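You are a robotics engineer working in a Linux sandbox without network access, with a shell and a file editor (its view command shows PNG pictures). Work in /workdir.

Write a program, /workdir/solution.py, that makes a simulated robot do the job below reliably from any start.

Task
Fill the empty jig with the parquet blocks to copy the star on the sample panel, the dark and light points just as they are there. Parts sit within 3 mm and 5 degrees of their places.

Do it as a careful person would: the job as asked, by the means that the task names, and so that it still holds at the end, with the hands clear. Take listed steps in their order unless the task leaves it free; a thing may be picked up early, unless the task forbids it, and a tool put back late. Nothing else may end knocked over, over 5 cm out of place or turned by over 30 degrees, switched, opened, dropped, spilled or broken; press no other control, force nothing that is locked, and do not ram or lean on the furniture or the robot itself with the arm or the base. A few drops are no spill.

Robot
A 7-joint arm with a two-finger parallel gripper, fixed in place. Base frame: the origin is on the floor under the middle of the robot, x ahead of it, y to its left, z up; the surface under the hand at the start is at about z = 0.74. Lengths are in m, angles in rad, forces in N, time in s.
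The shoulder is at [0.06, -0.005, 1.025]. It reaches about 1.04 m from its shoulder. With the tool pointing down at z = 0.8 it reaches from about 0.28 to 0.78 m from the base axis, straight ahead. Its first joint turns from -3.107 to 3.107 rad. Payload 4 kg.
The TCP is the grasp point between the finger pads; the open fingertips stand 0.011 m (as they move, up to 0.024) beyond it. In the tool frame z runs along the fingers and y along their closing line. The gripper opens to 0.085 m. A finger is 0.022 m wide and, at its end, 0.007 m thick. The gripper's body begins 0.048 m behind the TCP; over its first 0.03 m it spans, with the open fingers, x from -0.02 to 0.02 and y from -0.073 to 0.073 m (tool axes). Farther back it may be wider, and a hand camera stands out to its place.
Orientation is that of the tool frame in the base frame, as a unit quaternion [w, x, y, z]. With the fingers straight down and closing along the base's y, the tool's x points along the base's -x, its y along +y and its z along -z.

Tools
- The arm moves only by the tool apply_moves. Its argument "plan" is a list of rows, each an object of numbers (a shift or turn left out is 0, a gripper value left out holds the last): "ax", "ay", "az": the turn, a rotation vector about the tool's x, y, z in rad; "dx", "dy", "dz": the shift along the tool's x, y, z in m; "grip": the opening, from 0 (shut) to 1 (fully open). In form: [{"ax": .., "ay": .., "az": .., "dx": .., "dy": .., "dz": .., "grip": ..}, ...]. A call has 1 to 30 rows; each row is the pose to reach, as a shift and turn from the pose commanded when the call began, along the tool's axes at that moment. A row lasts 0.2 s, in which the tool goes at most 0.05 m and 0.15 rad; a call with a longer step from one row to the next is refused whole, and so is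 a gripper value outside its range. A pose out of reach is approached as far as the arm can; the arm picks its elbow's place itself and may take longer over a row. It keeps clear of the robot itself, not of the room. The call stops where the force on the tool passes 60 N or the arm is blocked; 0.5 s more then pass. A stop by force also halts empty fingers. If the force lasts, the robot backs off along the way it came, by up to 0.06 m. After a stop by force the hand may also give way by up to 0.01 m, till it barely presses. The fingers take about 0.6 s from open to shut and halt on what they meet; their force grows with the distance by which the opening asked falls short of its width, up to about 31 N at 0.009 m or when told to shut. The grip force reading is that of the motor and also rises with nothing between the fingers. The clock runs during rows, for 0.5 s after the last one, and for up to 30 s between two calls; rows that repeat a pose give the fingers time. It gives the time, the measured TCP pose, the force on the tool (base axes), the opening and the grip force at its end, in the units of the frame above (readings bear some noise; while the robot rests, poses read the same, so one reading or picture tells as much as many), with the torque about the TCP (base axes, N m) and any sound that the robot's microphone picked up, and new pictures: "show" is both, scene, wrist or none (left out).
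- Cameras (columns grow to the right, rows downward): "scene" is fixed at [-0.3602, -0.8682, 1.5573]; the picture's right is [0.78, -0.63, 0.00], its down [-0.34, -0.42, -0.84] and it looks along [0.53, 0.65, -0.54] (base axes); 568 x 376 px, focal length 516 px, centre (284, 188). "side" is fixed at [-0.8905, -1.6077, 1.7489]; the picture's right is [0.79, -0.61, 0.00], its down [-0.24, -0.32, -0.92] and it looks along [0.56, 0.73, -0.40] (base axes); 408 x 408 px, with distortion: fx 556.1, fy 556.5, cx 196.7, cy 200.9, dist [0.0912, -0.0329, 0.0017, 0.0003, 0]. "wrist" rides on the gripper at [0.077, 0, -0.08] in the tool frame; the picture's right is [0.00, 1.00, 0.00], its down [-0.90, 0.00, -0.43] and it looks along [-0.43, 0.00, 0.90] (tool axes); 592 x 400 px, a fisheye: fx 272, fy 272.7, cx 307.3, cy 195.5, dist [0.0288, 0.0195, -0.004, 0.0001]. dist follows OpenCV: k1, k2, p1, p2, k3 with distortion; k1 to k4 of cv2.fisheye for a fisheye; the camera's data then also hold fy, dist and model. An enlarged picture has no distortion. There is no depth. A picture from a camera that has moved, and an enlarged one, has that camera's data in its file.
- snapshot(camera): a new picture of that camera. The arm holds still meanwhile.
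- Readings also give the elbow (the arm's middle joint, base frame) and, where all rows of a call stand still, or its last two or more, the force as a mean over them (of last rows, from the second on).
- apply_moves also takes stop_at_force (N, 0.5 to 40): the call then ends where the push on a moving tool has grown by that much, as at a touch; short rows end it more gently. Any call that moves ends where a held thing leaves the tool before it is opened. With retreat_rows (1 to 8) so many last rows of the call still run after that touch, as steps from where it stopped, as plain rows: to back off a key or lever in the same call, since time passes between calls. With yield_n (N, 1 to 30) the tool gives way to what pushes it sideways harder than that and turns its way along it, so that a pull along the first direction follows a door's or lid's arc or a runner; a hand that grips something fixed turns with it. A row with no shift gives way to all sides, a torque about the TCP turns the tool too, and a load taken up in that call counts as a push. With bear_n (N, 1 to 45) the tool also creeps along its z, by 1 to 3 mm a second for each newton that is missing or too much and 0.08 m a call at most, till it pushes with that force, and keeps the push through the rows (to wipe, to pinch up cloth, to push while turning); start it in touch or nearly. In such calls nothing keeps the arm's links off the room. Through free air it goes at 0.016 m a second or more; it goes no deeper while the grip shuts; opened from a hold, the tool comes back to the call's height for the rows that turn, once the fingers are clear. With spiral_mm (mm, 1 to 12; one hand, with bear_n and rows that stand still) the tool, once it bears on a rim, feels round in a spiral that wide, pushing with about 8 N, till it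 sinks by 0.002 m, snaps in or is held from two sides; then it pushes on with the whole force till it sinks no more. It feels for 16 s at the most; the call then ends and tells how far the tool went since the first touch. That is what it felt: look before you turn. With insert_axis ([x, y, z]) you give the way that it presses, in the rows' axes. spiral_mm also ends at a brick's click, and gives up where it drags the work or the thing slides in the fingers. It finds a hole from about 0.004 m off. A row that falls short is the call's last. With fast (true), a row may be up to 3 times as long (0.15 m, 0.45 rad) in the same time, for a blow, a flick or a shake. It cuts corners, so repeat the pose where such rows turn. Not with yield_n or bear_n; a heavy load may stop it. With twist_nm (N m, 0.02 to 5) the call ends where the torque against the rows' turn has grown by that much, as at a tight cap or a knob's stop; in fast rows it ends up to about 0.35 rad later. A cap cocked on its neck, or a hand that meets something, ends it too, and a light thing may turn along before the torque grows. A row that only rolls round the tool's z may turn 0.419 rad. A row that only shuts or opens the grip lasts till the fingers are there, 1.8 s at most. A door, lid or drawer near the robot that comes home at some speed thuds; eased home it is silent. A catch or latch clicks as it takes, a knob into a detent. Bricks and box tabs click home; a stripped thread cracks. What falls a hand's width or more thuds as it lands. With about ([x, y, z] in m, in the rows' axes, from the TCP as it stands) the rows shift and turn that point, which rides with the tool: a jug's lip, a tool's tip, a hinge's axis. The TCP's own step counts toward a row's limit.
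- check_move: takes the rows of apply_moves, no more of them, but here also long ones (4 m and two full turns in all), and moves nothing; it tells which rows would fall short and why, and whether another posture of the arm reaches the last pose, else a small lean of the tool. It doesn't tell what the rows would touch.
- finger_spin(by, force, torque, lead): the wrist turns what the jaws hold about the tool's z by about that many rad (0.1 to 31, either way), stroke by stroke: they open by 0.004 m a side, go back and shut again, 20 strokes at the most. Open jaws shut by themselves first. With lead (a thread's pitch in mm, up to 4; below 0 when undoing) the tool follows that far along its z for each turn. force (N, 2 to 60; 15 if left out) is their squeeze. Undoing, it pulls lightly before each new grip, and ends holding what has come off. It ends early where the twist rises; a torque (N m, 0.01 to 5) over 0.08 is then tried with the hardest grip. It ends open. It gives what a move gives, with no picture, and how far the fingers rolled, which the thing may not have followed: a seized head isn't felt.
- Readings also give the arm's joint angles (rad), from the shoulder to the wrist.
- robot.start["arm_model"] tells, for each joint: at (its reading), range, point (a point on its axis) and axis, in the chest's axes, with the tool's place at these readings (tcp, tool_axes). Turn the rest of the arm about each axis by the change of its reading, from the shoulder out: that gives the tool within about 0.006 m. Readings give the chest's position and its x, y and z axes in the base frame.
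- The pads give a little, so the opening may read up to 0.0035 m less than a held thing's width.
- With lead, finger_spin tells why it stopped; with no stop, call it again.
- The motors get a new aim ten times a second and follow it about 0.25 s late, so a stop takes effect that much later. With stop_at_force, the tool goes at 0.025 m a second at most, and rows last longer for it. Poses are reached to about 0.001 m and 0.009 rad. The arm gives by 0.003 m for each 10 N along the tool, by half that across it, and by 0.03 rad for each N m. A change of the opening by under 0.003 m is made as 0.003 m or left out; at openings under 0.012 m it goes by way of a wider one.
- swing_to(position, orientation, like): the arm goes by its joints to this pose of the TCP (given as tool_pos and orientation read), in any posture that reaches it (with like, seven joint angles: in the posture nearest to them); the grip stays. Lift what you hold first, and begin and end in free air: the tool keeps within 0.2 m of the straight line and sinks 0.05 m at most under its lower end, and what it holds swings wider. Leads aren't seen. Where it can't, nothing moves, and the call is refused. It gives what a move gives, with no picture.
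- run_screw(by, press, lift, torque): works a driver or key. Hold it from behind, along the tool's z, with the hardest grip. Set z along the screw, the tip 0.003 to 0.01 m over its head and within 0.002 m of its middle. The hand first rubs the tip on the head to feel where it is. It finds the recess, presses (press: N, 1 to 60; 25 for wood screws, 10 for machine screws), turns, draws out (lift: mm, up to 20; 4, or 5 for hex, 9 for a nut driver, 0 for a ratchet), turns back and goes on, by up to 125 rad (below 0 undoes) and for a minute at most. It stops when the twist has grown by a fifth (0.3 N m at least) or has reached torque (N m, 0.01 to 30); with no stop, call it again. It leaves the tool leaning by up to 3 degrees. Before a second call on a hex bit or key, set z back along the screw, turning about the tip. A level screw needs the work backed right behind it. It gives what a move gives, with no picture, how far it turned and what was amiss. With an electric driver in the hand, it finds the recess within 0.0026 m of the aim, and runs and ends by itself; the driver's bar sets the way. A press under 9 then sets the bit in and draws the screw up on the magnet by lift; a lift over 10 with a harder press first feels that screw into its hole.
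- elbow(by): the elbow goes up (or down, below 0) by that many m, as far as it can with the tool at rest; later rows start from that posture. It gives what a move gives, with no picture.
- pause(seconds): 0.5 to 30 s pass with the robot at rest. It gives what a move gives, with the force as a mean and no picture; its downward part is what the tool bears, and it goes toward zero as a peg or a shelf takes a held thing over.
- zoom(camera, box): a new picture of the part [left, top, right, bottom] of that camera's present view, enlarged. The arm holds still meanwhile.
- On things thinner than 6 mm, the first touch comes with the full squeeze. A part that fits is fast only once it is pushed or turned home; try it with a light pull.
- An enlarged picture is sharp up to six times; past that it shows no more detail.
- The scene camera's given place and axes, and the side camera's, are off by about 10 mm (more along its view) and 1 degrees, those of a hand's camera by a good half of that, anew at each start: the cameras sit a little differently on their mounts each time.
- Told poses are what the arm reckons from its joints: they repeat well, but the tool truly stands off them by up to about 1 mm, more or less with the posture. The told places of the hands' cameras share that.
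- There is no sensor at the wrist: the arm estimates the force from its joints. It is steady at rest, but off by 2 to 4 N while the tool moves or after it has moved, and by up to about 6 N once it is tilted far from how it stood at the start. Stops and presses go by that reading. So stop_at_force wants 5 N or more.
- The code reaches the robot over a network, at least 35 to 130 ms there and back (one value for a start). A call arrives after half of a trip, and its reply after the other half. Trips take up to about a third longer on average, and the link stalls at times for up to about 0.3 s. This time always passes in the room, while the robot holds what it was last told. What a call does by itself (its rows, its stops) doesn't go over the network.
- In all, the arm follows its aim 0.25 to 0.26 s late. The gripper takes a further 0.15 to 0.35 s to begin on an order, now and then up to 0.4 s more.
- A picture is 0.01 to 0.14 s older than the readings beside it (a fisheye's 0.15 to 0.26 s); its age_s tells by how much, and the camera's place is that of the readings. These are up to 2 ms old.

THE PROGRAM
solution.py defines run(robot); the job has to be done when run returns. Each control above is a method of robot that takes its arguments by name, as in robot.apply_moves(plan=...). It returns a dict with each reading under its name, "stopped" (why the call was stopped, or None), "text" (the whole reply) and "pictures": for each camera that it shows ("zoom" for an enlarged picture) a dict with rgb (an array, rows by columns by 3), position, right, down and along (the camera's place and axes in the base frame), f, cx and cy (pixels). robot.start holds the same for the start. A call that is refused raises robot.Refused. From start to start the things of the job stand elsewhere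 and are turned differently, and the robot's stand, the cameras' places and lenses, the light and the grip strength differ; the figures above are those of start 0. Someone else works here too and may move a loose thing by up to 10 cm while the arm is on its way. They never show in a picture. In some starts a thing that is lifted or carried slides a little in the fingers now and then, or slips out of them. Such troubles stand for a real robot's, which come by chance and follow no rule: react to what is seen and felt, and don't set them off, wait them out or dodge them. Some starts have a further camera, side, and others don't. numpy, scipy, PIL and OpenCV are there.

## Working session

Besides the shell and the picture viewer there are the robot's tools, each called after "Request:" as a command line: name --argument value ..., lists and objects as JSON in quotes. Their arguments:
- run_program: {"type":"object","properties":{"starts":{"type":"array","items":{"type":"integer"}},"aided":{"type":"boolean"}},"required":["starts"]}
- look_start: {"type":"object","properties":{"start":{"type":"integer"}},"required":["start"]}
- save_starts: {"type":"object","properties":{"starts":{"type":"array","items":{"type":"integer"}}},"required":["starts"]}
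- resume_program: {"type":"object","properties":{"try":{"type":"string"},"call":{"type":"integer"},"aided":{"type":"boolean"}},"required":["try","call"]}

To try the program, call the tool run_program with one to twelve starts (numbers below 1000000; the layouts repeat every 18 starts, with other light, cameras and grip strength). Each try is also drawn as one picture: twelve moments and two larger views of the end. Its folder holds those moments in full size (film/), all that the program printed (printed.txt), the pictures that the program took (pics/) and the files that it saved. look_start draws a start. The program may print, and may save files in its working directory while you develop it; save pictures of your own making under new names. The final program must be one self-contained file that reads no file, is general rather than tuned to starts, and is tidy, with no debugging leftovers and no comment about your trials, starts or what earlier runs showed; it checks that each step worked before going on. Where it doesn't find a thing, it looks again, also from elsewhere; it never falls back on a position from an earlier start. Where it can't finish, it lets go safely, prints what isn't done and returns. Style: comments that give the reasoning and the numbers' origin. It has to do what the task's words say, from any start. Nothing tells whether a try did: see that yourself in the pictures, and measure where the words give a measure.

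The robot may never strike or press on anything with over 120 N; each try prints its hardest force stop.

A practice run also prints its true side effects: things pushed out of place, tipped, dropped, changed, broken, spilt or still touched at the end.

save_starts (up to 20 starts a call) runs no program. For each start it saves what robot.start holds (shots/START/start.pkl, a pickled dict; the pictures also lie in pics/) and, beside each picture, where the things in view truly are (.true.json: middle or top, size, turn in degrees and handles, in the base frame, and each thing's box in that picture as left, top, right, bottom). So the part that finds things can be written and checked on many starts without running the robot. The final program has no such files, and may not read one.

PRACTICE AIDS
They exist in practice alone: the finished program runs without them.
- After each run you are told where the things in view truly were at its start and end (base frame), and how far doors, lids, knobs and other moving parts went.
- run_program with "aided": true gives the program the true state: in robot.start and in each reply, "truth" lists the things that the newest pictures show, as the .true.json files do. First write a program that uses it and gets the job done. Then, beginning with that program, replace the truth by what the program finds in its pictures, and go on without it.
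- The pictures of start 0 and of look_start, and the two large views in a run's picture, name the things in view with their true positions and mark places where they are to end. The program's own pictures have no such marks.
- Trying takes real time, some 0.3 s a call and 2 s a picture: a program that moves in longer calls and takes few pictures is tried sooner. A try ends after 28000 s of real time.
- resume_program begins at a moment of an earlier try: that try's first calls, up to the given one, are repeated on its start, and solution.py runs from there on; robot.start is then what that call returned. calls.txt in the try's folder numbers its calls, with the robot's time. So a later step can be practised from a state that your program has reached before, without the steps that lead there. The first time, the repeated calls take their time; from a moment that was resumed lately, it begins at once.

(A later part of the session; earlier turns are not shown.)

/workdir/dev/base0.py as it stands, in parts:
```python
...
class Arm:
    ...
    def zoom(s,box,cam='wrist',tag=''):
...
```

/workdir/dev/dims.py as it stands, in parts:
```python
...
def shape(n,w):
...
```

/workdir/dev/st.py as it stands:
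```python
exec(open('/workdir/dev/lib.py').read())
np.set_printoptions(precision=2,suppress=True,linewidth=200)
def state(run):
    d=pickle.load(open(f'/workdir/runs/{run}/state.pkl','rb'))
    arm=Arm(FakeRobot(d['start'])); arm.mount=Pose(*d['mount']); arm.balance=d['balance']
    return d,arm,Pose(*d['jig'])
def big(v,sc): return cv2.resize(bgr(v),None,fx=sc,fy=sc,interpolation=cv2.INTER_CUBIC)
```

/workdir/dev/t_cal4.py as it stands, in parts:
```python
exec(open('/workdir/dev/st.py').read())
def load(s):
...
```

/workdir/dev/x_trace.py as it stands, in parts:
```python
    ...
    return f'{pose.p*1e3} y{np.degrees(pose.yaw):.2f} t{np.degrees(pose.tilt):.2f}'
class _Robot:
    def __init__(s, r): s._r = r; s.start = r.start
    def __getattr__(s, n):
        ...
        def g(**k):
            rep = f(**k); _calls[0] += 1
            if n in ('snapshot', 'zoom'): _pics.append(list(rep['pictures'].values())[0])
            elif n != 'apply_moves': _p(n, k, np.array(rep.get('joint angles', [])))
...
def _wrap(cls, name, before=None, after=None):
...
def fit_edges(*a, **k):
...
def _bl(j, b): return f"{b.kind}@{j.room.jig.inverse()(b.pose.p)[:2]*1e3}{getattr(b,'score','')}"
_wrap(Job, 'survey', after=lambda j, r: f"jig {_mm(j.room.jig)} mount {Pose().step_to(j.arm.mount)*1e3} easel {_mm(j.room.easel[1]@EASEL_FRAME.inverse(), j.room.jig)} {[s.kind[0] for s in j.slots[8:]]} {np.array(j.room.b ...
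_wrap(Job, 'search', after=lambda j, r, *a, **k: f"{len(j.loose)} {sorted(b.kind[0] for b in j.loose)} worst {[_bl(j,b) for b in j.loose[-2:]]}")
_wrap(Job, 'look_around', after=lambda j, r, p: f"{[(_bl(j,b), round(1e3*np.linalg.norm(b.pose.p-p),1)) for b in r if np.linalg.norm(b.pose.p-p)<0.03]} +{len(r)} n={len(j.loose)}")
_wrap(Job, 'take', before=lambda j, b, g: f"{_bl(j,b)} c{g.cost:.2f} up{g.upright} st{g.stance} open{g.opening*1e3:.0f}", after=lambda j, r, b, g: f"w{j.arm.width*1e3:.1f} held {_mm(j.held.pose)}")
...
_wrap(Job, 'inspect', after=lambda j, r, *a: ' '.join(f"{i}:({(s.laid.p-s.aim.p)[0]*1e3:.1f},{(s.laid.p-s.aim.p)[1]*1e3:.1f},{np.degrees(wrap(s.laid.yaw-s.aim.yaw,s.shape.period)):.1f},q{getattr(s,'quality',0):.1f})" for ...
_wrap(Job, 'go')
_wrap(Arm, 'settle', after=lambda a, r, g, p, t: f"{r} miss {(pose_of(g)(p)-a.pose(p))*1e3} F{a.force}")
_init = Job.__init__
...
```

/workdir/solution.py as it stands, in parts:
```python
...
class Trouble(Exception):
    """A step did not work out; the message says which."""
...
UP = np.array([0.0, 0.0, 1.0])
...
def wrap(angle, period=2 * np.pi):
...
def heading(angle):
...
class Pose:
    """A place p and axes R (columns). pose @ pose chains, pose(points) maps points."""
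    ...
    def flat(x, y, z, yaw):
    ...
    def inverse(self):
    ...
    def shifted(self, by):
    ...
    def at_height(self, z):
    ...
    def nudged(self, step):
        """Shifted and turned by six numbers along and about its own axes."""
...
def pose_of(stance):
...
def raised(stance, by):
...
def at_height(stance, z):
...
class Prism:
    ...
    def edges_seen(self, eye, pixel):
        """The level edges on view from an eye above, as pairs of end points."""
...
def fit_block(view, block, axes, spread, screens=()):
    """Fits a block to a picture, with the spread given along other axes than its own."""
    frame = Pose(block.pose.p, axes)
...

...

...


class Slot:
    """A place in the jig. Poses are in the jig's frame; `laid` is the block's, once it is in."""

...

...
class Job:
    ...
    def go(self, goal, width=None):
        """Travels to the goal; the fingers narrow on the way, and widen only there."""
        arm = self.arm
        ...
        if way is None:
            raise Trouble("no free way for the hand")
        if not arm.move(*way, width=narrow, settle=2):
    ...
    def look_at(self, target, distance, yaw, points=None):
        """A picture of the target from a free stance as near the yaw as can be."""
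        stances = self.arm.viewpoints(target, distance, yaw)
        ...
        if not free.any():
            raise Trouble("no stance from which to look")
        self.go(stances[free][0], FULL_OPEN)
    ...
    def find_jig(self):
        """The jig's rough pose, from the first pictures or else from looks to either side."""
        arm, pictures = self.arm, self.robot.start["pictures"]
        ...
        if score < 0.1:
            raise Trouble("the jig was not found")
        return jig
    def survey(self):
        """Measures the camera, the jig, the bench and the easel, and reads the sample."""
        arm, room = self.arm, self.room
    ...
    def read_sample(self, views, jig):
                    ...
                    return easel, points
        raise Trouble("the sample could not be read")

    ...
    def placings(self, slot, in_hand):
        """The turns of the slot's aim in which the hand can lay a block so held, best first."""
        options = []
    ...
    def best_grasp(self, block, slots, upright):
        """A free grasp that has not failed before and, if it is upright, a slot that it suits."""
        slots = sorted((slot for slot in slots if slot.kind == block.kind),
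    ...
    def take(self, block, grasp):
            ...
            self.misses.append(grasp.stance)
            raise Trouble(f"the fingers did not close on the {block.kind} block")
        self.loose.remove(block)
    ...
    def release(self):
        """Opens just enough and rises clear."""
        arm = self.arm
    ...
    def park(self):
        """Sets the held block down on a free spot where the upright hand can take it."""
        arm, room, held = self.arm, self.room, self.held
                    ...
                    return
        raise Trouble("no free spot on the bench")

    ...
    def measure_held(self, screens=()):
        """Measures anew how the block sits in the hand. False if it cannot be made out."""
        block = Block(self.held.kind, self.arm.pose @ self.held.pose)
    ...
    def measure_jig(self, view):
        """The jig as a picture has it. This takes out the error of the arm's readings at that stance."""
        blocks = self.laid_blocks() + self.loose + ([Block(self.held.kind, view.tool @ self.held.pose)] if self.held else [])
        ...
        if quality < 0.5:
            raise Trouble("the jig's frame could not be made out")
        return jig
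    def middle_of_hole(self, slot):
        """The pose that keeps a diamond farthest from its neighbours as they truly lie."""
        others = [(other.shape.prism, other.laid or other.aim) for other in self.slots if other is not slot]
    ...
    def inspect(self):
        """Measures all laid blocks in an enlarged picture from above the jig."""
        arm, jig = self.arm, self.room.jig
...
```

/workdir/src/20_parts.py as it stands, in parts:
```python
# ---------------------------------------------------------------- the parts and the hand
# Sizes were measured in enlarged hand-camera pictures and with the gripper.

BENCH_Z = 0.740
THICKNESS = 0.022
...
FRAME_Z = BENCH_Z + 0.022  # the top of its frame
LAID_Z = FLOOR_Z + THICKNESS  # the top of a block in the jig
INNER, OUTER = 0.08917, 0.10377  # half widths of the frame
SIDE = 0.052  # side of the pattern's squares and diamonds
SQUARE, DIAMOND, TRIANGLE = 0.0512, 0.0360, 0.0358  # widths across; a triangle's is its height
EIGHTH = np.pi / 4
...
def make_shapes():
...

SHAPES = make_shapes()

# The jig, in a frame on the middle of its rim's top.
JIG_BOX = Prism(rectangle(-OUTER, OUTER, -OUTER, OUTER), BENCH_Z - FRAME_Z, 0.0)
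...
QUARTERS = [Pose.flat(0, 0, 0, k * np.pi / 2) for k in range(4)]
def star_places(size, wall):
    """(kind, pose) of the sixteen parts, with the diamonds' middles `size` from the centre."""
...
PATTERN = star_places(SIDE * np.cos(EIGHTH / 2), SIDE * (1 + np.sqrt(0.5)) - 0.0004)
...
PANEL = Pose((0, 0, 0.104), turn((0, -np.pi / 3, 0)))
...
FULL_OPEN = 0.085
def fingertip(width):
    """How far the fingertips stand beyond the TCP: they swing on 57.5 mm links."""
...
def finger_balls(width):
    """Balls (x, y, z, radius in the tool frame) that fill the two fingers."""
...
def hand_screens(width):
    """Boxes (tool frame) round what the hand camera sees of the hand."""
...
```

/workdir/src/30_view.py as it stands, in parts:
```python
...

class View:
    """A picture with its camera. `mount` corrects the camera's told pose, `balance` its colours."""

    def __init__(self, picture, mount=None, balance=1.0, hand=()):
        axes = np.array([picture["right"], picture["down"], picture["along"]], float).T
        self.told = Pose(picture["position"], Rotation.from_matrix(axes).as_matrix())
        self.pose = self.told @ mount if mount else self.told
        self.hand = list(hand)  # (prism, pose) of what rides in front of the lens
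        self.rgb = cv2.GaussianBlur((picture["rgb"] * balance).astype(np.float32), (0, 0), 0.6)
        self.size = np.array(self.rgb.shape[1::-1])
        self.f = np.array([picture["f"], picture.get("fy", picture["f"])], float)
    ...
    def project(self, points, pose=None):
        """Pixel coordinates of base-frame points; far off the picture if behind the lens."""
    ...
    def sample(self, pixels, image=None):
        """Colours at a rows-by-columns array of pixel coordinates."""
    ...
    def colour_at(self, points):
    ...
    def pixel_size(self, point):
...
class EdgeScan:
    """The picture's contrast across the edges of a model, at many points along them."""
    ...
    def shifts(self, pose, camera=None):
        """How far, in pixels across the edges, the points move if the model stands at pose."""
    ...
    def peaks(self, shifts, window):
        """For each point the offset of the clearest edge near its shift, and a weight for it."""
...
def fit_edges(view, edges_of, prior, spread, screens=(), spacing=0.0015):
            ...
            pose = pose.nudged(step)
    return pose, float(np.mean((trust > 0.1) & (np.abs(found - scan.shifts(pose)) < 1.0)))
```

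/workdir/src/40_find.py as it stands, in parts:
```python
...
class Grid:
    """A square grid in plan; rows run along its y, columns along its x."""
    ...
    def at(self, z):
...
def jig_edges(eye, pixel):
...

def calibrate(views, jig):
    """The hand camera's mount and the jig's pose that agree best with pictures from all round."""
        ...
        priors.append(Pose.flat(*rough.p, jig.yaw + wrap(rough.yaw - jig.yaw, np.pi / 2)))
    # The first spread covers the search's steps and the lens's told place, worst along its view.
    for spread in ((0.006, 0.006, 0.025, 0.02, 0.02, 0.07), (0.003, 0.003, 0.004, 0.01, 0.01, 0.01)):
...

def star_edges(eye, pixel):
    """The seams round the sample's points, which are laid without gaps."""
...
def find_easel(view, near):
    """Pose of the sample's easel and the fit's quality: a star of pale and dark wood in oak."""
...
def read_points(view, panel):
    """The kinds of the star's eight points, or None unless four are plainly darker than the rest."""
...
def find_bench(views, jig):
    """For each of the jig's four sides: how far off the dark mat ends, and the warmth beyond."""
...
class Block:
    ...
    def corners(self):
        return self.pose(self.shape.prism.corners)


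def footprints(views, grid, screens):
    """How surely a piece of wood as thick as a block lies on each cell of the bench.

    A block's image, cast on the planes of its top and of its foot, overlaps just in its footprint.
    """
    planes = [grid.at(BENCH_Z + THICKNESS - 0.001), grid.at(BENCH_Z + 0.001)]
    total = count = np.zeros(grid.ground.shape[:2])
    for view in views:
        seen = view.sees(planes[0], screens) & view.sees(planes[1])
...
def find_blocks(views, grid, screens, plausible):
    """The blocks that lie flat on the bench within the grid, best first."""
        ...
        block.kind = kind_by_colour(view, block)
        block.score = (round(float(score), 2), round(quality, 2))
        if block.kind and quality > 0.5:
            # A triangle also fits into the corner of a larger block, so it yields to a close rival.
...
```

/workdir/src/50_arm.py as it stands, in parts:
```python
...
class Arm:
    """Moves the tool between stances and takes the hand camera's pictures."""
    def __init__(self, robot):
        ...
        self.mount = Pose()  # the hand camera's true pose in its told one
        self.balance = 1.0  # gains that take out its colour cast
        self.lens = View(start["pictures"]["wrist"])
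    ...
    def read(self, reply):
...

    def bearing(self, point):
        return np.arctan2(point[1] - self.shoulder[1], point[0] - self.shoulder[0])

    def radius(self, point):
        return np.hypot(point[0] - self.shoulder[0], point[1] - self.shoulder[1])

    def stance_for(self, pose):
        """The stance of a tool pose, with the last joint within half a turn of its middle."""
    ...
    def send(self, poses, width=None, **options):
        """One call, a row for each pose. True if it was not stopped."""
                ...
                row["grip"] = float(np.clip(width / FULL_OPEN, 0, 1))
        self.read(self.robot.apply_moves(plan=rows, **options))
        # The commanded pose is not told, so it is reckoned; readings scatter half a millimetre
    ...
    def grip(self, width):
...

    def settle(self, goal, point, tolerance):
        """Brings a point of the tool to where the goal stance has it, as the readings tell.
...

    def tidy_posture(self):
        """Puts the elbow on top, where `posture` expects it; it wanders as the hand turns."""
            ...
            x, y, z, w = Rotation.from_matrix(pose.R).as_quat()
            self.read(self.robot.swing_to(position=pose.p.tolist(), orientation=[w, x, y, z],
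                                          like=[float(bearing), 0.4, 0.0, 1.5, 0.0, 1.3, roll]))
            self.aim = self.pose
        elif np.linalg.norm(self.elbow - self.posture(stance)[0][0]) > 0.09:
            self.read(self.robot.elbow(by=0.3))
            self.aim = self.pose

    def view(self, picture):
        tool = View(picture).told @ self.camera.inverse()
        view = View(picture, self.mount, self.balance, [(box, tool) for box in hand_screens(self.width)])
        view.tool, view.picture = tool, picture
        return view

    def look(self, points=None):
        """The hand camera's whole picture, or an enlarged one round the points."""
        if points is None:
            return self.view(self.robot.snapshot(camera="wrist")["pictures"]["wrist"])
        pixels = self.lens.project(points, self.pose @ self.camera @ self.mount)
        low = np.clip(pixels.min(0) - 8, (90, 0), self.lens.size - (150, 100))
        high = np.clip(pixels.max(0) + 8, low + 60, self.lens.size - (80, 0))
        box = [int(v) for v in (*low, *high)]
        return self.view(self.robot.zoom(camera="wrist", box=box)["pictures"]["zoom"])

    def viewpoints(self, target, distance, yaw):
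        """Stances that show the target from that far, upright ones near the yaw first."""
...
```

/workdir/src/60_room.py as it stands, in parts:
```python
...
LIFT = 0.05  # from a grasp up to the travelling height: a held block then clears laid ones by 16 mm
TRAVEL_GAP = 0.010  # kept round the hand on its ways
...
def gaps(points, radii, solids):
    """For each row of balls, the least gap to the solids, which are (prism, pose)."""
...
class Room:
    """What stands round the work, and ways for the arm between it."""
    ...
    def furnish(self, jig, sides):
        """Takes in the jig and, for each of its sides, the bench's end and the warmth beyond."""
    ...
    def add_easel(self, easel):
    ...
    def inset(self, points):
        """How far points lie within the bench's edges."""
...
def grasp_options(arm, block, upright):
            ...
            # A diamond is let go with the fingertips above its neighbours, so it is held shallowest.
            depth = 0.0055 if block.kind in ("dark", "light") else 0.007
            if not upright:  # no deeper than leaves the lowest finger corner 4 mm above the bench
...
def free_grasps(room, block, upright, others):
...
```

```bash
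cd /workdir && cp -r src src_v1 && python - <<'E'
def sub(p,a,b,n=1):
    s=open(p).read(); assert s.count(a)>=1,(p,a); open(p,'w').write(s.replace(a,b) if n==0 else s.replace(a,b,n))
def cut(p,a,b,new):
    s=open(p).read(); i=s.index(a); j=s.index(b,i) if b else len(s); open(p,'w').write(s[:i]+new+s[j:])

# ---- view
p='src/30_view.py'
cut(p,'class View:','        self.size =','''class View:
    """A picture with its camera."""

    def __init__(self, picture):
        axes = np.array([picture["right"], picture["down"], picture["along"]], float).T
        self.told = Pose(picture["position"], Rotation.from_matrix(axes).as_matrix())
        self.pose = self.told  # where the camera truly is, as far as that is known
        self.tool, self.hand = None, []  # for the hand camera: the tool's pose, and what hides the view
        self.rgb = cv2.GaussianBlur(picture["rgb"].astype(np.float32), (0, 0), 0.6)
''')
sub(p,'''    return pose, float(np.mean((trust > 0.1) & (np.abs(found - scan.shifts(pose)) < 1.0)))''',
'''    on_edge = np.abs(found - scan.shifts(pose)) < max(1.0, 0.0003 / pixel)  # edges are rounded by 0.3 mm
    return pose, float(np.mean((trust > 0.1) & on_edge))''')

# ---- calibration
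p='src/40_find.py'
cut(p,'def calibrate(','def star_edges','''def calibrate(views, guesses, spread, screens=()):
    """The hand camera's mount and the jig's pose that agree best with the jig's edges in all views."""
    sightings = []
    for view, guess in zip(views, guesses):
        pose, quality = fit_edges(view, jig_edges, guess, spread, screens, 0.003)
        if quality > 0.6:
            pixel = view.pixel_size(pose.p)
            scan = EdgeScan(view, pose, jig_edges(pose.inverse()(view.pose.p), pixel), 3 * pixel, screens, 0.003)
            sightings.append((scan, *scan.peaks(np.zeros(len(scan.points)), 1.5)))
    if len(sightings) < 3:
        raise Trouble("the jig could not be measured")

    def unpack(x):
        return Pose().nudged(x[:6]), Pose.flat(*x[6:8], FRAME_Z, x[8]), x[9:].reshape(-1, 3)

    def misses(x):
        # The mount is told to about 6 mm and 0.012 rad, the arm's place at each view to 0.5 mm.
        mount, jig, slips = unpack(x)
        pixels = [np.sqrt(trust) * (scan.shifts(jig, (scan.view.told @ mount).shifted(slip)) - found)
                  for (scan, found, trust), slip in zip(sightings, slips)]
        return np.r_[np.concatenate(pixels), x[:3] / 0.006, x[3:6] / 0.012, x[9:] / 0.0005]

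    first = np.r_[np.zeros(6), guesses[0].p[:2], guesses[0].yaw, np.zeros(3 * len(sightings))]
    mount, jig, _ = unpack(least_squares(misses, first, loss="soft_l1", x_scale=0.001).x)
    for view in views:
        view.pose = view.told @ mount
    return mount, jig


''')
sub(p,'''        block.score = (round(float(score), 2), round(quality, 2))\n''','')

# ---- arm
p='src/50_arm.py'
cut(p,'    def view(self, picture):','    def look(self','''    def view(self, picture):
        """A hand picture taken at rest. Its told place differs from the tool's readings by up
        to a millimetre; moves go by the readings, so the picture is made to go by them too."""
        view = View(picture)
        view.tool = Pose(self.pose.p, view.told.R @ self.camera.R.T)
        view.told = view.tool @ self.camera
        view.pose = view.told @ self.mount
        view.hand = [(box, view.tool) for box in hand_screens(self.width)]
        view.rgb *= self.balance
        return view

''')
sub(p,'''        self.read(self.robot.apply_moves(plan=rows, **options))''','''        self.read(self.call("apply_moves", plan=rows, **options))''')
sub(p,'''    def bearing(self, point):''','''    def call(self, control, **arguments):
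        try:
            return getattr(self.robot, control)(**arguments)
        except self.robot.Refused as refusal:
            raise Trouble(f"{control} was refused: {refusal}") from refusal

    def bearing(self, point):''')
sub(p,'''    def radius(self, point):
        return np.hypot(point[0] - self.shoulder[0], point[1] - self.shoulder[1])

''','')
sub(p,'''self.read(self.robot.swing_to(position=pose.p.tolist(), orientation=[w, x, y, z],
                                          like=''','''self.read(self.call("swing_to", position=pose.p.tolist(), orientation=[w, x, y, z],
                                like=''')
sub(p,'self.robot.elbow(by=0.3)','self.call("elbow", by=0.3)')
sub(p,'self.robot.snapshot(camera="wrist")','self.call("snapshot", camera="wrist")')
sub(p,'self.robot.zoom(camera="wrist", box=box)','self.call("zoom", camera="wrist", box=box)')
cut(p,'        pixels = self.lens.project(points','        box = [int','''        pixels = self.lens.project(points, self.pose @ self.camera @ self.mount)
        # Enlarged more than about threefold, the blocks' rounded edges would only look blurred.
        middle, half = (pixels.max(0) + pixels.min(0)) / 2, np.maximum(np.ptp(pixels, axis=0) / 2 + 8, 100)
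        low = np.clip(middle - half, (90, 0), self.lens.size - (150, 100))
        high = np.clip(middle + half, low + 60, self.lens.size - (80, 0))
''')
cut(p,'    def settle(self','    def tidy_posture','''    def settle(self, goal, point, tolerance, wall=np.zeros(3)):
        """Brings a point of the tool to where the goal stance has it in plan, as the readings tell.

        The joints come to rest up to half a millimetre off their aim, differently each time.
        No correction is made along `wall`, the normal of a wall that the load bears on.
        """
        for _ in range(6):
            miss = pose_of(goal)(point) - self.pose(point)
            miss -= wall * (wall @ miss)
            twist = wrap(pose_of(goal).yaw - self.pose.yaw)
            if np.linalg.norm(miss * (1, 1, 0.3)) < tolerance and abs(twist) < 0.006:
                break
            if not self.move(self.stance + np.r_[0.7 * miss, 0.7 * twist, 0, 0]):
                return False
            tolerance *= 1.1
        return True

''')

# ---- room
p='src/60_room.py'
sub(p,'''            depth = 0.0055 if block.kind in ("dark", "light") else 0.007''','''            depth = 0.008 if block.kind in POINTS else 0.009''')
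p='src/20_parts.py'
sub(p,'SHAPES = make_shapes()\n','SHAPES = make_shapes()\nPOINTS = ("dark", "light")  # the diamonds, which make the star\'s points\n')
E
cat > src/70_job.py <<'E'
# ---------------------------------------------------------------- the job

# The parts leave 1.2 mm between them if the outer ones touch the frame and the diamonds'
# middles lie 48.6 mm from the centre; no part is then over 1.2 mm from its place.
LAYOUT = star_places(0.0486, INNER)
TOUCH = 6.0  # N: the least push that the force reading tells from its own errors


def fit_block(view, block, axes, spread, screens=()):
    """Fits a block to a picture, with the spread given along other axes than its own."""
    frame = Pose(block.pose.p, axes)
    inner = frame.inverse() @ block.pose

    def edges_of(eye, pixel):
        return [(inner(a), inner(b)) for a, b in block.shape.prism.edges_seen(inner.inverse()(eye), pixel)]

    frame, quality = fit_edges(view, edges_of, frame, spread, screens)
    return Block(block.kind, frame @ inner), quality


class Slot:
    """A place in the jig. Poses are in the jig's frame; `laid` is the block's, once it is in."""

    def __init__(self, kind, place, aim):
        self.kind, self.shape, self.is_point = kind, SHAPES[kind], kind in POINTS
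        self.place, self.aim = (pose.at_height(LAID_Z - FRAME_Z) for pose in (place, aim))
        self.laid, self.nudges = None, 0
        # Toward the battens that an outer part lies against.
        self.outward = np.zeros(3) if self.is_point else np.sign(aim.p.round(3)) * (1, 1, 0)

    def error(self, goal):
        """How far the block lies from a goal, in metres and in radians."""
        return (np.hypot(*(self.laid.p - goal.p)[:2]), abs(wrap(self.laid.yaw - goal.yaw, self.shape.period)))


class Job:
    def __init__(self, robot):
        self.robot, self.arm = robot, Arm(robot)
        self.room = Room(self.arm)
        self.slots, self.loose = [], []
        self.held = None  # the block in the hand, with its pose in the tool's frame
        self.squeeze = 0.0  # the opening asked of the fingers to hold it
        self.dropped = []  # blocks to be looked for, each where it was last
        self.misses = []  # stances of grasps that went wrong

    # ------------------------------------------------------------ moving and looking

    def laid_blocks(self, jig=None, but=None):
        return [Block(slot.kind, (jig or self.room.jig) @ slot.laid) for slot in self.slots if slot.laid and slot is not but]

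    def check_hold(self):
        """Empty fingers go on to the opening asked, 12 mm under the block's width."""
        if self.held and self.arm.width < self.squeeze + 0.005:
            self.dropped.append(Block(self.held.kind, self.arm.pose @ self.held.pose))
            self.held = None
            raise Trouble(f"a {self.dropped[-1].kind} block slipped out of the fingers")

    def move(self, *stances, **options):
        """A move that is to touch nothing and to keep what is held."""
        done = self.arm.move(*stances, **options)
        self.check_hold()
        if not done:
            raise Trouble(f"a move was stopped: {self.arm.stopped}")

    def go(self, goal, width=None):
        """Travels to the goal; the fingers narrow on the way, and widen only there."""
        arm = self.arm
        arm.tidy_posture()
        narrow = width if width and width < arm.width else None
        high = [block.solid for block in self.loose if not block.on_bench]
        way = self.room.route(arm.stance, goal, narrow or arm.width, self.held, high)
        if way is None:
            raise Trouble("no free way for the hand")
        self.move(*way, width=narrow, settle=2)
        if width and width > arm.width + 0.002:
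            arm.grip(width)

    def look_at(self, target, distance, yaw, points=None):
        """A picture of the target from a free stance as near the yaw as can be."""
        stances = self.arm.viewpoints(target, distance, yaw)
        free = self.room.clearance(stances, FULL_OPEN, [self.room.cover]) > 2 * TRAVEL_GAP
        if not free.any():
            raise Trouble("no stance from which to look")
        self.go(stances[free][0], FULL_OPEN)
        return self.arm.look(points)

    # ------------------------------------------------------------ the survey

    def find_jig(self):
        """The jig's rough pose, from the first pictures or else from looks to either side."""
        arm = self.arm
        found = [find_jig(view, arm.pose.p, 0.5) for view in (arm.look(), View(self.robot.start["pictures"]["scene"]))]
        for angle in (0.0, 0.5, -0.5, 1.0):
            if max(score for score, _ in found) > 0.15:
                break
            target = (arm.shoulder + 0.45 * heading(angle)) * (1, 1, 0) + UP * BENCH_Z
            found.append(find_jig(self.look_at(target, 0.42, angle), target, 0.4))
        score, jig = max(found, key=lambda match: match[0])
        if score < 0.1:
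            raise Trouble("the jig was not found")
        return jig

    def survey(self, turn_by):
        """Measures the camera, the jig, the bench and the easel, and reads the sample."""
        arm = self.arm
        self.room = room = Room(arm)
        jig = self.find_jig()
        bearing = arm.bearing(jig.p)
        yaws = sorted(bearing + wrap(jig.yaw + turn_by + k * np.pi / 2 - bearing) for k in range(4))
        views = [self.look_at(jig.p, 0.38, yaw) for yaw in (yaws if arm.joints[6] < 0 else yaws[::-1])]
        rough = [find_jig(view, jig.p, 0.05)[1] or jig for view in views]
        rough = [Pose.flat(*pose.p, jig.yaw + wrap(pose.yaw - jig.yaw, np.pi / 2)) for pose in rough]
        # The spread covers the search's steps and the lens's told place, worst along its view.
        arm.mount, jig = calibrate(views, rough, (0.006, 0.006, 0.025, 0.02, 0.02, 0.07))
        floor = np.mean([view.colour_at(jig(JIG_BOX.top * 0.5 - UP * 0.01)) for view in views], 0)
        arm.balance *= floor.mean() / floor  # the jig's floor is a neutral grey
        for view in views:
            view.rgb *= floor.mean() / floor

        easel, points = self.read_sample(views, jig)
        # The star is copied as one sees it who faces the sample: its top is the jig's far side.
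        jig = min((jig @ quarter for quarter in QUARTERS), key=lambda pose: abs(wrap(pose.yaw - easel.yaw)))
        room.furnish(jig, find_bench(views, jig))
        room.add_easel(easel)

        # Views from the sides fix the camera's roll, and near ones its distance from the fingers.
        views += self.bench_views(turn_by)
        views += [self.look_at(jig.p, 0.19, jig.yaw + side * np.pi / 2) for side in np.array([1, -1]) * np.sign(arm.joints[6])]
        arm.mount, room.jig = calibrate(views, [jig] * len(views), (0.006, 0.006, 0.004, 0.01, 0.01, 0.025), [room.easel])
        self.loose = self.detect(views, Grid(jig.p, 0.6, 0.0025, jig.yaw))
        kinds = [kind for kind, _ in PATTERN[:8]] + points
        self.slots = [Slot(kind, place, aim) for kind, (_, place), (_, aim) in zip(kinds, PATTERN, LAYOUT)]

    def read_sample(self, views, jig):
        """The easel's pose and the kinds of its star's points."""
        arm = self.arm
        for angle in (None, 0.0, -0.8, 0.8):
            if angle is not None:
                yaw = arm.bearing(jig.p) + angle
                views = [self.look_at(jig.p + 0.12 * heading(yaw), 0.42, yaw + np.pi / 2)]
            easel, quality = max((find_easel(view, jig.p) for view in views), key=lambda fit: fit[1])
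            if quality < 0.85:
                continue
            star = easel @ PANEL
            # From over the jig, the star is in plain view beside the fingers.
            for yaw in sorted(easel.yaw + np.array([1, -1]) * np.pi / 2, key=lambda yaw: abs(wrap(yaw - arm.stance[3]))):
                view = self.look_at((jig.p + easel.p) / 2, 0.41, yaw)
                panel, quality = fit_edges(view, star_edges, star, (0.006, 0.006, 0.006, 0.04, 0.02, 0.04), spacing=0.003)
                points = read_points(view, panel)
                if quality > 0.85 and points:
                    return easel, points
        raise Trouble("the sample could not be read")

    def bench_views(self, turn_by):
        """Pictures of the bench on either side of the jig."""
        jig = self.room.jig
        sides = (1, -1) if jig.inverse()(self.arm.pose.p)[1] > 0 else (-1, 1)
        return [self.look_at(jig((x, side * 0.29, 0)), 0.33, jig.yaw + way * side * np.pi / 2 + turn_by)
                for side in sides for x, way in ((-0.04, 1), (0.14, -1))]

    def search(self, turn_by):
        """Lists the blocks on the bench afresh."""
        jig = self.room.jig
        views = self.bench_views(turn_by) + [self.look_at(jig((-0.1, 0, 0)), 0.33, jig.yaw + turn_by)]
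        self.loose = [block for block in self.loose if not block.on_bench]
        self.loose += self.detect(views, Grid(jig.p, 0.6, 0.0025, jig.yaw))

    def detect(self, views, grid):
        room = self.room
        things = [room.easel, (JIG_BOX, room.jig)] + [block.solid for block in self.loose if not block.on_bench]

        def plausible(block):
            middle = block.pose.p - UP * THICKNESS / 2
            return room.inset(middle) > -0.03 and gaps(middle[None], 0, things) > 0.008

        return find_blocks(views, grid, [room.easel], plausible)

    def look_again(self, block):
        """Brings the list of loose blocks up to date round a block; gives it as it lies now, or None."""
        view = self.arm.look()
        found = self.detect([view], Grid(block.pose.p, 0.16, 0.002))
        if not block.on_bench:
            seen, quality = fit_block(view, block, np.eye(3), (0.004, 0.004, 0.001, 0.03, 0.03, 0.08))
            if quality > 0.5:
                found.append(seen)
            else:
                self.dropped.append(block)
        self.loose = found + [old for old in self.loose if old is not block
                              and all(np.linalg.norm(old.middle - new.middle) > 0.032 - 0.014 * (not old.on_bench) for new in found)]
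        return next((new for new in found if new.kind == block.kind and np.linalg.norm(new.middle - block.middle) < 0.02), None)

    def find_dropped(self):
        """Looks from three sides for a block that fell, however it has come to lie."""
        block = self.dropped.pop()
        near = block.pose.p * (1, 1, 0) + UP * FRAME_Z
        yaw = self.arm.stance[3]
        views = [self.look_at(near, 0.26, yaw + turn_by * np.sign(-self.arm.joints[6])) for turn_by in (0, 1.6, 3.1)]
        found = self.detect(views, Grid(near, 0.16, 0.002))
        self.loose = found + [old for old in self.loose if all(np.linalg.norm(old.middle - new.middle) > 0.032 for new in found)]

    # ------------------------------------------------------------ taking a block

    def placings(self, slot, in_hand):
        """The turns of the slot's aim in which the hand can lay a block so held, best first."""
        options = []
        for angle in np.arange(0, 6, slot.shape.period):
            stance = self.arm.stance_for(self.room.jig @ slot.aim @ Pose.flat(0, 0, 0, angle) @ in_hand.inverse())
            if self.room.clearance([stance, raised(stance, 0.04)], FULL_OPEN, []).min() > TRAVEL_GAP:
                # From outside, the camera has the nearest batten of the frame right below it.
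                options.append((-heading(stance[3]) @ self.room.jig.R @ slot.aim.p, angle))
        return [angle for _, angle in sorted(options)]

    def best_grasp(self, block, slots, upright):
        """A free grasp that has not failed before and, if it is upright, a slot that it suits."""
        slots = sorted((slot for slot in slots if slot.kind == block.kind),
                       key=lambda slot: np.linalg.norm(self.room.jig(slot.aim.p) - block.pose.p))
        for grasp in free_grasps(self.room, block, upright, self.loose + self.laid_blocks()):
            if any(np.abs((grasp.stance - miss) * (1, 1, 1, 0.1, 0.1, 0.1)).max() < 0.01 for miss in self.misses):
                continue
            in_hand = pose_of(grasp.stance).inverse() @ block.pose
            slot = next((slot for slot in slots if self.placings(slot, in_hand)), None) if upright else None
            if slot or not upright:
                return block, grasp, slot
        return None

    def choose(self, slots):
        """The next block, grasp and slot: a stray, one to lay, one to fetch, else one that is in the way."""
        strays = [block for block in self.loose if not block.on_bench]
        wanted = [block for block in self.loose if any(slot.kind == block.kind for slot in slots)]
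        wanted.sort(key=lambda block: np.linalg.norm(block.pose.p - self.arm.pose.p))
        crowding = [other for block in wanted for other in self.loose
                    if 0 < np.linalg.norm(other.pose.p - block.pose.p) < 0.11]
        for blocks, upright in ((strays, True), (strays, False), (wanted, True), (wanted, False), (crowding, False)):
            for block in blocks:
                choice = self.best_grasp(block, slots, upright)
                if choice:
                    return choice
        return None

    def approach(self, block, grasp, slots):
        """Brings the open hand over the block. Gives the choice anew if a picture from there confirms it."""
        self.go(raised(grasp.stance, LIFT), grasp.opening)
        block = self.look_again(block)
        choice = block and (grasp.upright and self.best_grasp(block, slots, True) or self.best_grasp(block, slots, False))
        if choice:
            way = raised(choice[1].stance, LIFT) - self.arm.stance
            if np.linalg.norm(way[:3]) < 0.03 and np.linalg.norm(way[3:]) < 0.45:
                return choice
        return None

    def take(self, block, grasp):
        """Closes the fingers on the block and lifts it."""
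        arm = self.arm
        above, near = raised(grasp.stance, LIFT), raised(grasp.stance, 0.024)
        if abs(grasp.opening - arm.width) > 0.003:
            arm.grip(grasp.opening)
        self.move(above, near, settle=1)
        arm.settle(near, (0, 0, fingertip(grasp.width)), 0.0008)
        self.squeeze = max(0.0, grasp.width - 0.012)
        reached = arm.move(grasp.stance, step=0.005, settle=1, stop_at_force=TOUCH + 2 * (not grasp.upright))
        if reached:
            arm.grip(self.squeeze)
        if not reached or not -0.005 < arm.width - grasp.width < (0.003 if grasp.upright else 0.016):
            self.misses.append(grasp.stance)
            if reached:
                arm.grip(grasp.opening)
            raise Trouble(f"the fingers did not close on the {block.kind} block")
        self.loose.remove(block)
        self.held = Block(block.kind, arm.pose.inverse() @ block.pose)
        self.move(above, step=0.02)

    def release(self):
        """Opens just enough and rises clear."""
        arm = self.arm
        self.check_hold()
        arm.send([arm.aim] * 3, arm.width + 0.009)
        self.held = None
        self.move(raised(arm.stance, 0.045), step=0.02)

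    def park(self):
        """Sets the held block down on a free spot where the upright hand can take it."""
        arm, room, held = self.arm, self.room, self.held
        spots = Grid(room.jig.p, 0.45, 0.02, room.jig.yaw).at(BENCH_Z + 0.011).reshape(-1, 3)
        things = [block.solid for block in self.loose] + [(JIG_BOX, room.jig)]
        space = np.minimum(gaps(spots[:, None], 0, things), gaps(spots[:, None] + UP * [[0], [0.1]], 0.06, room.tall))
        space = np.minimum(space, room.inset(spots))
        radius = np.linalg.norm((spots - arm.shoulder)[:, :2], axis=1)
        cost = np.linalg.norm(spots - arm.pose.p, axis=1) + 8 * (0.075 - space).clip(0)
        cost[(space < 0.052) | (radius < 0.32) | (radius > 0.66)] = np.inf
        yaw_now = (arm.pose @ held.pose).yaw
        for spot in spots[np.argsort(cost)[:np.isfinite(cost).sum()]]:
            for angle in sorted(np.arange(-7, 8) * 0.4, key=abs):
                block = Block(held.kind, Pose.flat(*spot[:2], BENCH_Z + THICKNESS, yaw_now + angle))
                stance = raised(arm.stance_for(block.pose @ held.pose.inverse()), 0.001)
                if (room.clearance(stance, arm.width + 0.012, things)[0] > 0.005
                        and room.clearance(raised(stance, LIFT), arm.width, [room.cover], held)[0] > 0.008):
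                    self.go(raised(stance, LIFT))
                    self.move(raised(stance, 0.018))
                    arm.move(stance, step=0.005, settle=1, stop_at_force=TOUCH + 2)
                    self.release()
                    self.loose.append(block)
                    return
        raise Trouble("no free spot on the bench")

    # ------------------------------------------------------------ laying it

    def measure_held(self, screens=()):
        """Measures anew how the block sits in the hand. False if it cannot be made out."""
        block = Block(self.held.kind, self.arm.pose @ self.held.pose)
        view = self.arm.look(block.corners)
        block = Block(block.kind, view.tool @ self.held.pose)
        # Between the pads it can slide and pitch, but hardly move otherwise.
        for slide, pitch, enough in ((0.003, 0.05, 0.8), (0.012, 0.35, 0.7)):
            seen, quality = fit_block(view, block, view.tool.R, (slide, 0.002, slide, 0.03, pitch, 0.04), screens)
            if quality > enough:
                self.held = Block(block.kind, view.tool.inverse() @ seen.pose)
                return True
        return False

    def measure_jig(self, view):
        """The jig as a picture has it. This takes out the error of the arm's readings at that stance."""
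        blocks = self.laid_blocks() + self.loose + ([Block(self.held.kind, view.tool @ self.held.pose)] if self.held else [])
        screens = [block.solid for block in blocks if np.linalg.norm(block.pose.p - self.room.jig.p) < 0.2]
        jig, quality = fit_edges(view, jig_edges, self.room.jig, (0.003, 0.003, 0.002, 0.005, 0.005, 0.012), screens, 0.002)
        if quality < 0.5:
            raise Trouble("the jig's frame could not be made out")
        return jig

    def middle_of_hole(self, slot):
        """The pose that keeps a diamond farthest from its neighbours as they truly lie."""
        others = [(other.shape.prism, other.laid or other.aim) for other in self.slots if other is not slot]
        top = slot.shape.prism.top - UP * THICKNESS / 2
        rim = np.vstack([np.linspace(a, b, 6)[1:-1:3] for a, b in zip(top, np.roll(top, -1, 0)) if np.linalg.norm(b - a) > 0.01])

        def pinches(x):
            gap = gaps((slot.aim @ Pose.flat(x[0], x[1], 0, x[2]))(rim)[:, None], 0, others)
            return np.r_[(0.002 - gap).clip(0), 0.3 * x * (1, 1, 0.03)] * 1e3

        x = least_squares(pinches, np.zeros(3), x_scale=(1e-3, 1e-3, 0.03)).x
        return slot.aim @ Pose.flat(x[0], x[1], 0, x[2])

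    def holding_at(self, place, above=0.0):
        """The stance that has the held block so far above a place."""
        return self.arm.stance_for(place.shifted(UP * above) @ self.held.pose.inverse())

    def height_to_let_go(self, place):
        """How far above its place the block is when the fingers just clear the frame or the other blocks."""
        balls = finger_balls(self.arm.width)
        lowest = (pose_of(self.holding_at(place))(balls[:, :3])[:, 2] - balls[:, 3]).min()
        level = place.p[2] - (0 if self.held.kind in POINTS else LAID_Z - FRAME_Z)
        return max(0.001, level + 0.0012 - lowest)

    def insert(self, slot, aim):
        """One try at lowering the held block into its place. True if it went in, False if it met
        something and was drawn out again, None if it sits too badly in the hand."""
        arm = self.arm
        entry = aim.shifted(-0.0015 * slot.outward)  # outer parts come in wide of the frame
        self.go(self.holding_at(self.room.jig @ entry, THICKNESS + 0.013))
        jig = self.measure_jig(arm.look())
        if not self.measure_held() or self.held.pose.tilt > 0.12:
            return None
        height, middle = self.height_to_let_go(jig @ entry), self.held.pose((0, 0, -THICKNESS / 2))
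        if height > 0.014:
            return None
        over = self.holding_at(jig @ entry, THICKNESS + 0.002)
        self.move(over, step=0.01, settle=1)
        arm.settle(over, middle, 0.0003 if slot.is_point else 0.0006)
        lag = (arm.stance - over) * (1, 1, 0, 1, 0, 0)
        went_in = arm.move(self.holding_at(jig @ entry, height) + lag, step=0.004, settle=1, stop_at_force=TOUCH)
        self.check_hold()
        if went_in and slot.is_point:
            # A tip that catches on a neighbour tilts the block in the fingers with little force.
            went_in = (self.measure_held([block.solid for block in self.laid_blocks(jig)])
                       and (arm.pose @ self.held.pose)(slot.shape.prism.foot)[:, 2].max() < (jig @ aim).p[2] - 0.005)
        elif went_in:
            home = self.holding_at(jig @ aim.shifted(0.0002 * slot.outward), height)
            self.move(home + lag, settle=1)
            if slot.kind == "triangle":
                arm.settle(home, middle, 0.0003, wall=jig.R @ slot.outward)
        if not went_in:
            self.move(raised(over, 0.011), step=0.01)
            return False
        pose = jig.inverse() @ arm.pose @ self.held.pose
        slot.laid, slot.nudges = Pose.flat(*pose.p[:2], aim.p[2], pose.yaw), 0
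        self.release()
        return True

    def lay(self, slot):
        """Lays the held block in the slot. False, with the block still held, if that did not work."""
        for _ in range(3):
            aim = self.middle_of_hole(slot) if slot.is_point else slot.aim
            angles = self.placings(slot, self.held.pose)
            went_in = self.insert(slot, aim @ Pose.flat(0, 0, 0, angles[0])) if angles else None
            if went_in is not False:
                return bool(went_in)
        return False

    def inspect(self, turn_by=0.0):
        """Measures all laid blocks in an enlarged picture from above the jig."""
        arm, jig = self.arm, self.room.jig
        yaw = jig.yaw + np.pi / 2 * round((arm.stance[3] + turn_by - jig.yaw) / (np.pi / 2))
        view = self.look_at(jig.p, 0.27, yaw, jig(JIG_BOX.top * 1.05))
        jig = self.measure_jig(view)
        for slot in self.slots:
            if slot.laid:
                screens = [block.solid for block in self.laid_blocks(jig, but=slot)]
                pose, slot.quality = fit_edges(view, slot.shape.prism.edges_seen, jig @ slot.laid, (0.002, 0.002, 0, 0, 0, 0.04), screens)
                slot.laid = jig.inverse() @ pose

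    # ------------------------------------------------------------ the whole

    def step(self):
        """Does the next thing that is due. False once nothing is."""
        empty = [slot for slot in self.slots if not slot.laid]
        if self.held:
            self.park()
        elif self.dropped:
            self.find_dropped()
        elif not empty:
            return False
        else:
            # The outer parts go first: the frame steadies them, and they steady the points.
            slots = [slot for slot in empty if not slot.is_point] or empty
            choice = self.choose(slots)
            if not choice:
                self.searches += 1
                self.search(0.7 * self.searches)
                return self.searches < 4
            choice = self.approach(*choice[:2], slots)
            if choice:
                block, grasp, slot = choice
                self.take(block, grasp)
                if slot and self.lay(slot):
                    self.inspect()
        return True

    def back_off(self):
        """Rises straight up from whatever went wrong."""
        arm = self.arm
        arm.move(at_height(arm.stance, max(arm.stance[2], LAID_Z + 0.06)), step=0.02)

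    def fill(self):
        self.searches = troubles = 0
        for _ in range(150):
            try:
                self.check_hold()
                if not self.step():
                    return
            except Trouble as trouble:
                troubles += 1
                if troubles > 15:
                    raise
                self.back_off()


def run(robot):
    job = Job(robot)
    job.survey(0.0)
    job.fill()
E
python - <<'E'
def sub(p,a,b,n=1):
    s=open(p).read(); assert s.count(a)>=1,(p,a); open(p,'w').write(s.replace(a,b) if n==0 else s.replace(a,b,n))
sub('/workdir/src/40_find.py','''        return self.pose(self.shape.prism.corners)
''','''        return self.pose(self.shape.prism.corners)

    @property
    def middle(self):
        return self.pose((0, 0, -THICKNESS / 2))

    @property
    def on_bench(self):
        """Whether it lies flat on the bench itself."""
        return self.corners[:, 2].max() < BENCH_Z + THICKNESS + 0.002
''')
sub('/workdir/src/50_arm.py','self.balance = 1.0  #','self.balance = np.ones(3)  #')
p='/workdir/dev/x_trace.py'
sub(p,"_wrap(Job, 'look_around', after=lambda j, r, p: f\"{[(_bl(j,b), round(1e3*np.linalg.norm(b.pose.p-p),1)) for b in r if np.linalg.norm(b.pose.p-p)<0.03]} +{len(r)} n={len(j.loose)}\")",
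 "_wrap(Job, 'look_again', after=lambda j, r, b: f\"{_bl(j,b)} -> {r and round(float(1e3*np.linalg.norm(b.pose.p-r.pose.p)),1)} n={len(j.loose)}\")\n_wrap(Job, 'find_dropped', before=lambda j: _bl(j,j.dropped[-1]), after=lambda j,r: f'n={len(j.loose)} {[(_bl(j,b),round(float(b.pose.p[2]),3),round(float(b.pose.tilt),2)) for b in j.loose[:4]]}')\n_wrap(Job,'step')\n_wrap(Job,'insert',after=lambda j,r,s,a: f'{r} aim {(a.p-s.aim.p)[:2]*1e3} F{j.arm.force}')")
sub(p,"_wrap(Job, 'survey', after=lambda j, r: f\"","_wrap(Job, 'survey', after=lambda j, r, *a: f\"n={len(j.loose)} {''.join(sorted(b.kind[0] for b in j.loose))} ")
sub(p,"_wrap(Job, 'go')\n","")
sub(p,"after=lambda a, r, g, p, t:","after=lambda a, r, g, p, t, **k:")
sub(p,"if n in ('snapshot', 'zoom'): _pics.append(list(rep['pictures'].values())[0])","if n in ('snapshot', 'zoom'): _pics.append(dict(list(rep['pictures'].values())[0], read=(_J[0].arm.pose.p,_J[0].arm.pose.R), width=_J[0].arm.width, call=_calls[0], world=_world(_J[0])))")
sub(p,"class _Robot:","def _world(j): return dict(loose=[(b.kind,b.pose.p,b.pose.R) for b in j.loose], laid=[(s.kind, s.laid and (s.laid.p, s.laid.R)) for s in j.slots], held=j.held and (j.held.kind,j.held.pose.p,j.held.pose.R))\nclass _Robot:")
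open('/workdir/dev/st.py','a').write('''def pview(arm,pic):
    if 'read' in pic: arm.pose=Pose(*pic['read']); arm.width=pic['width']
    return arm.view(pic)
''')
E
dev/build.sh dev/x_trace.py; python -c "import ast;ast.parse(open('/workdir/solution.py').read())"; python -m pyflakes solution.py 2>&1 | head
```

```text
python3.13: No module named pyflakes
```

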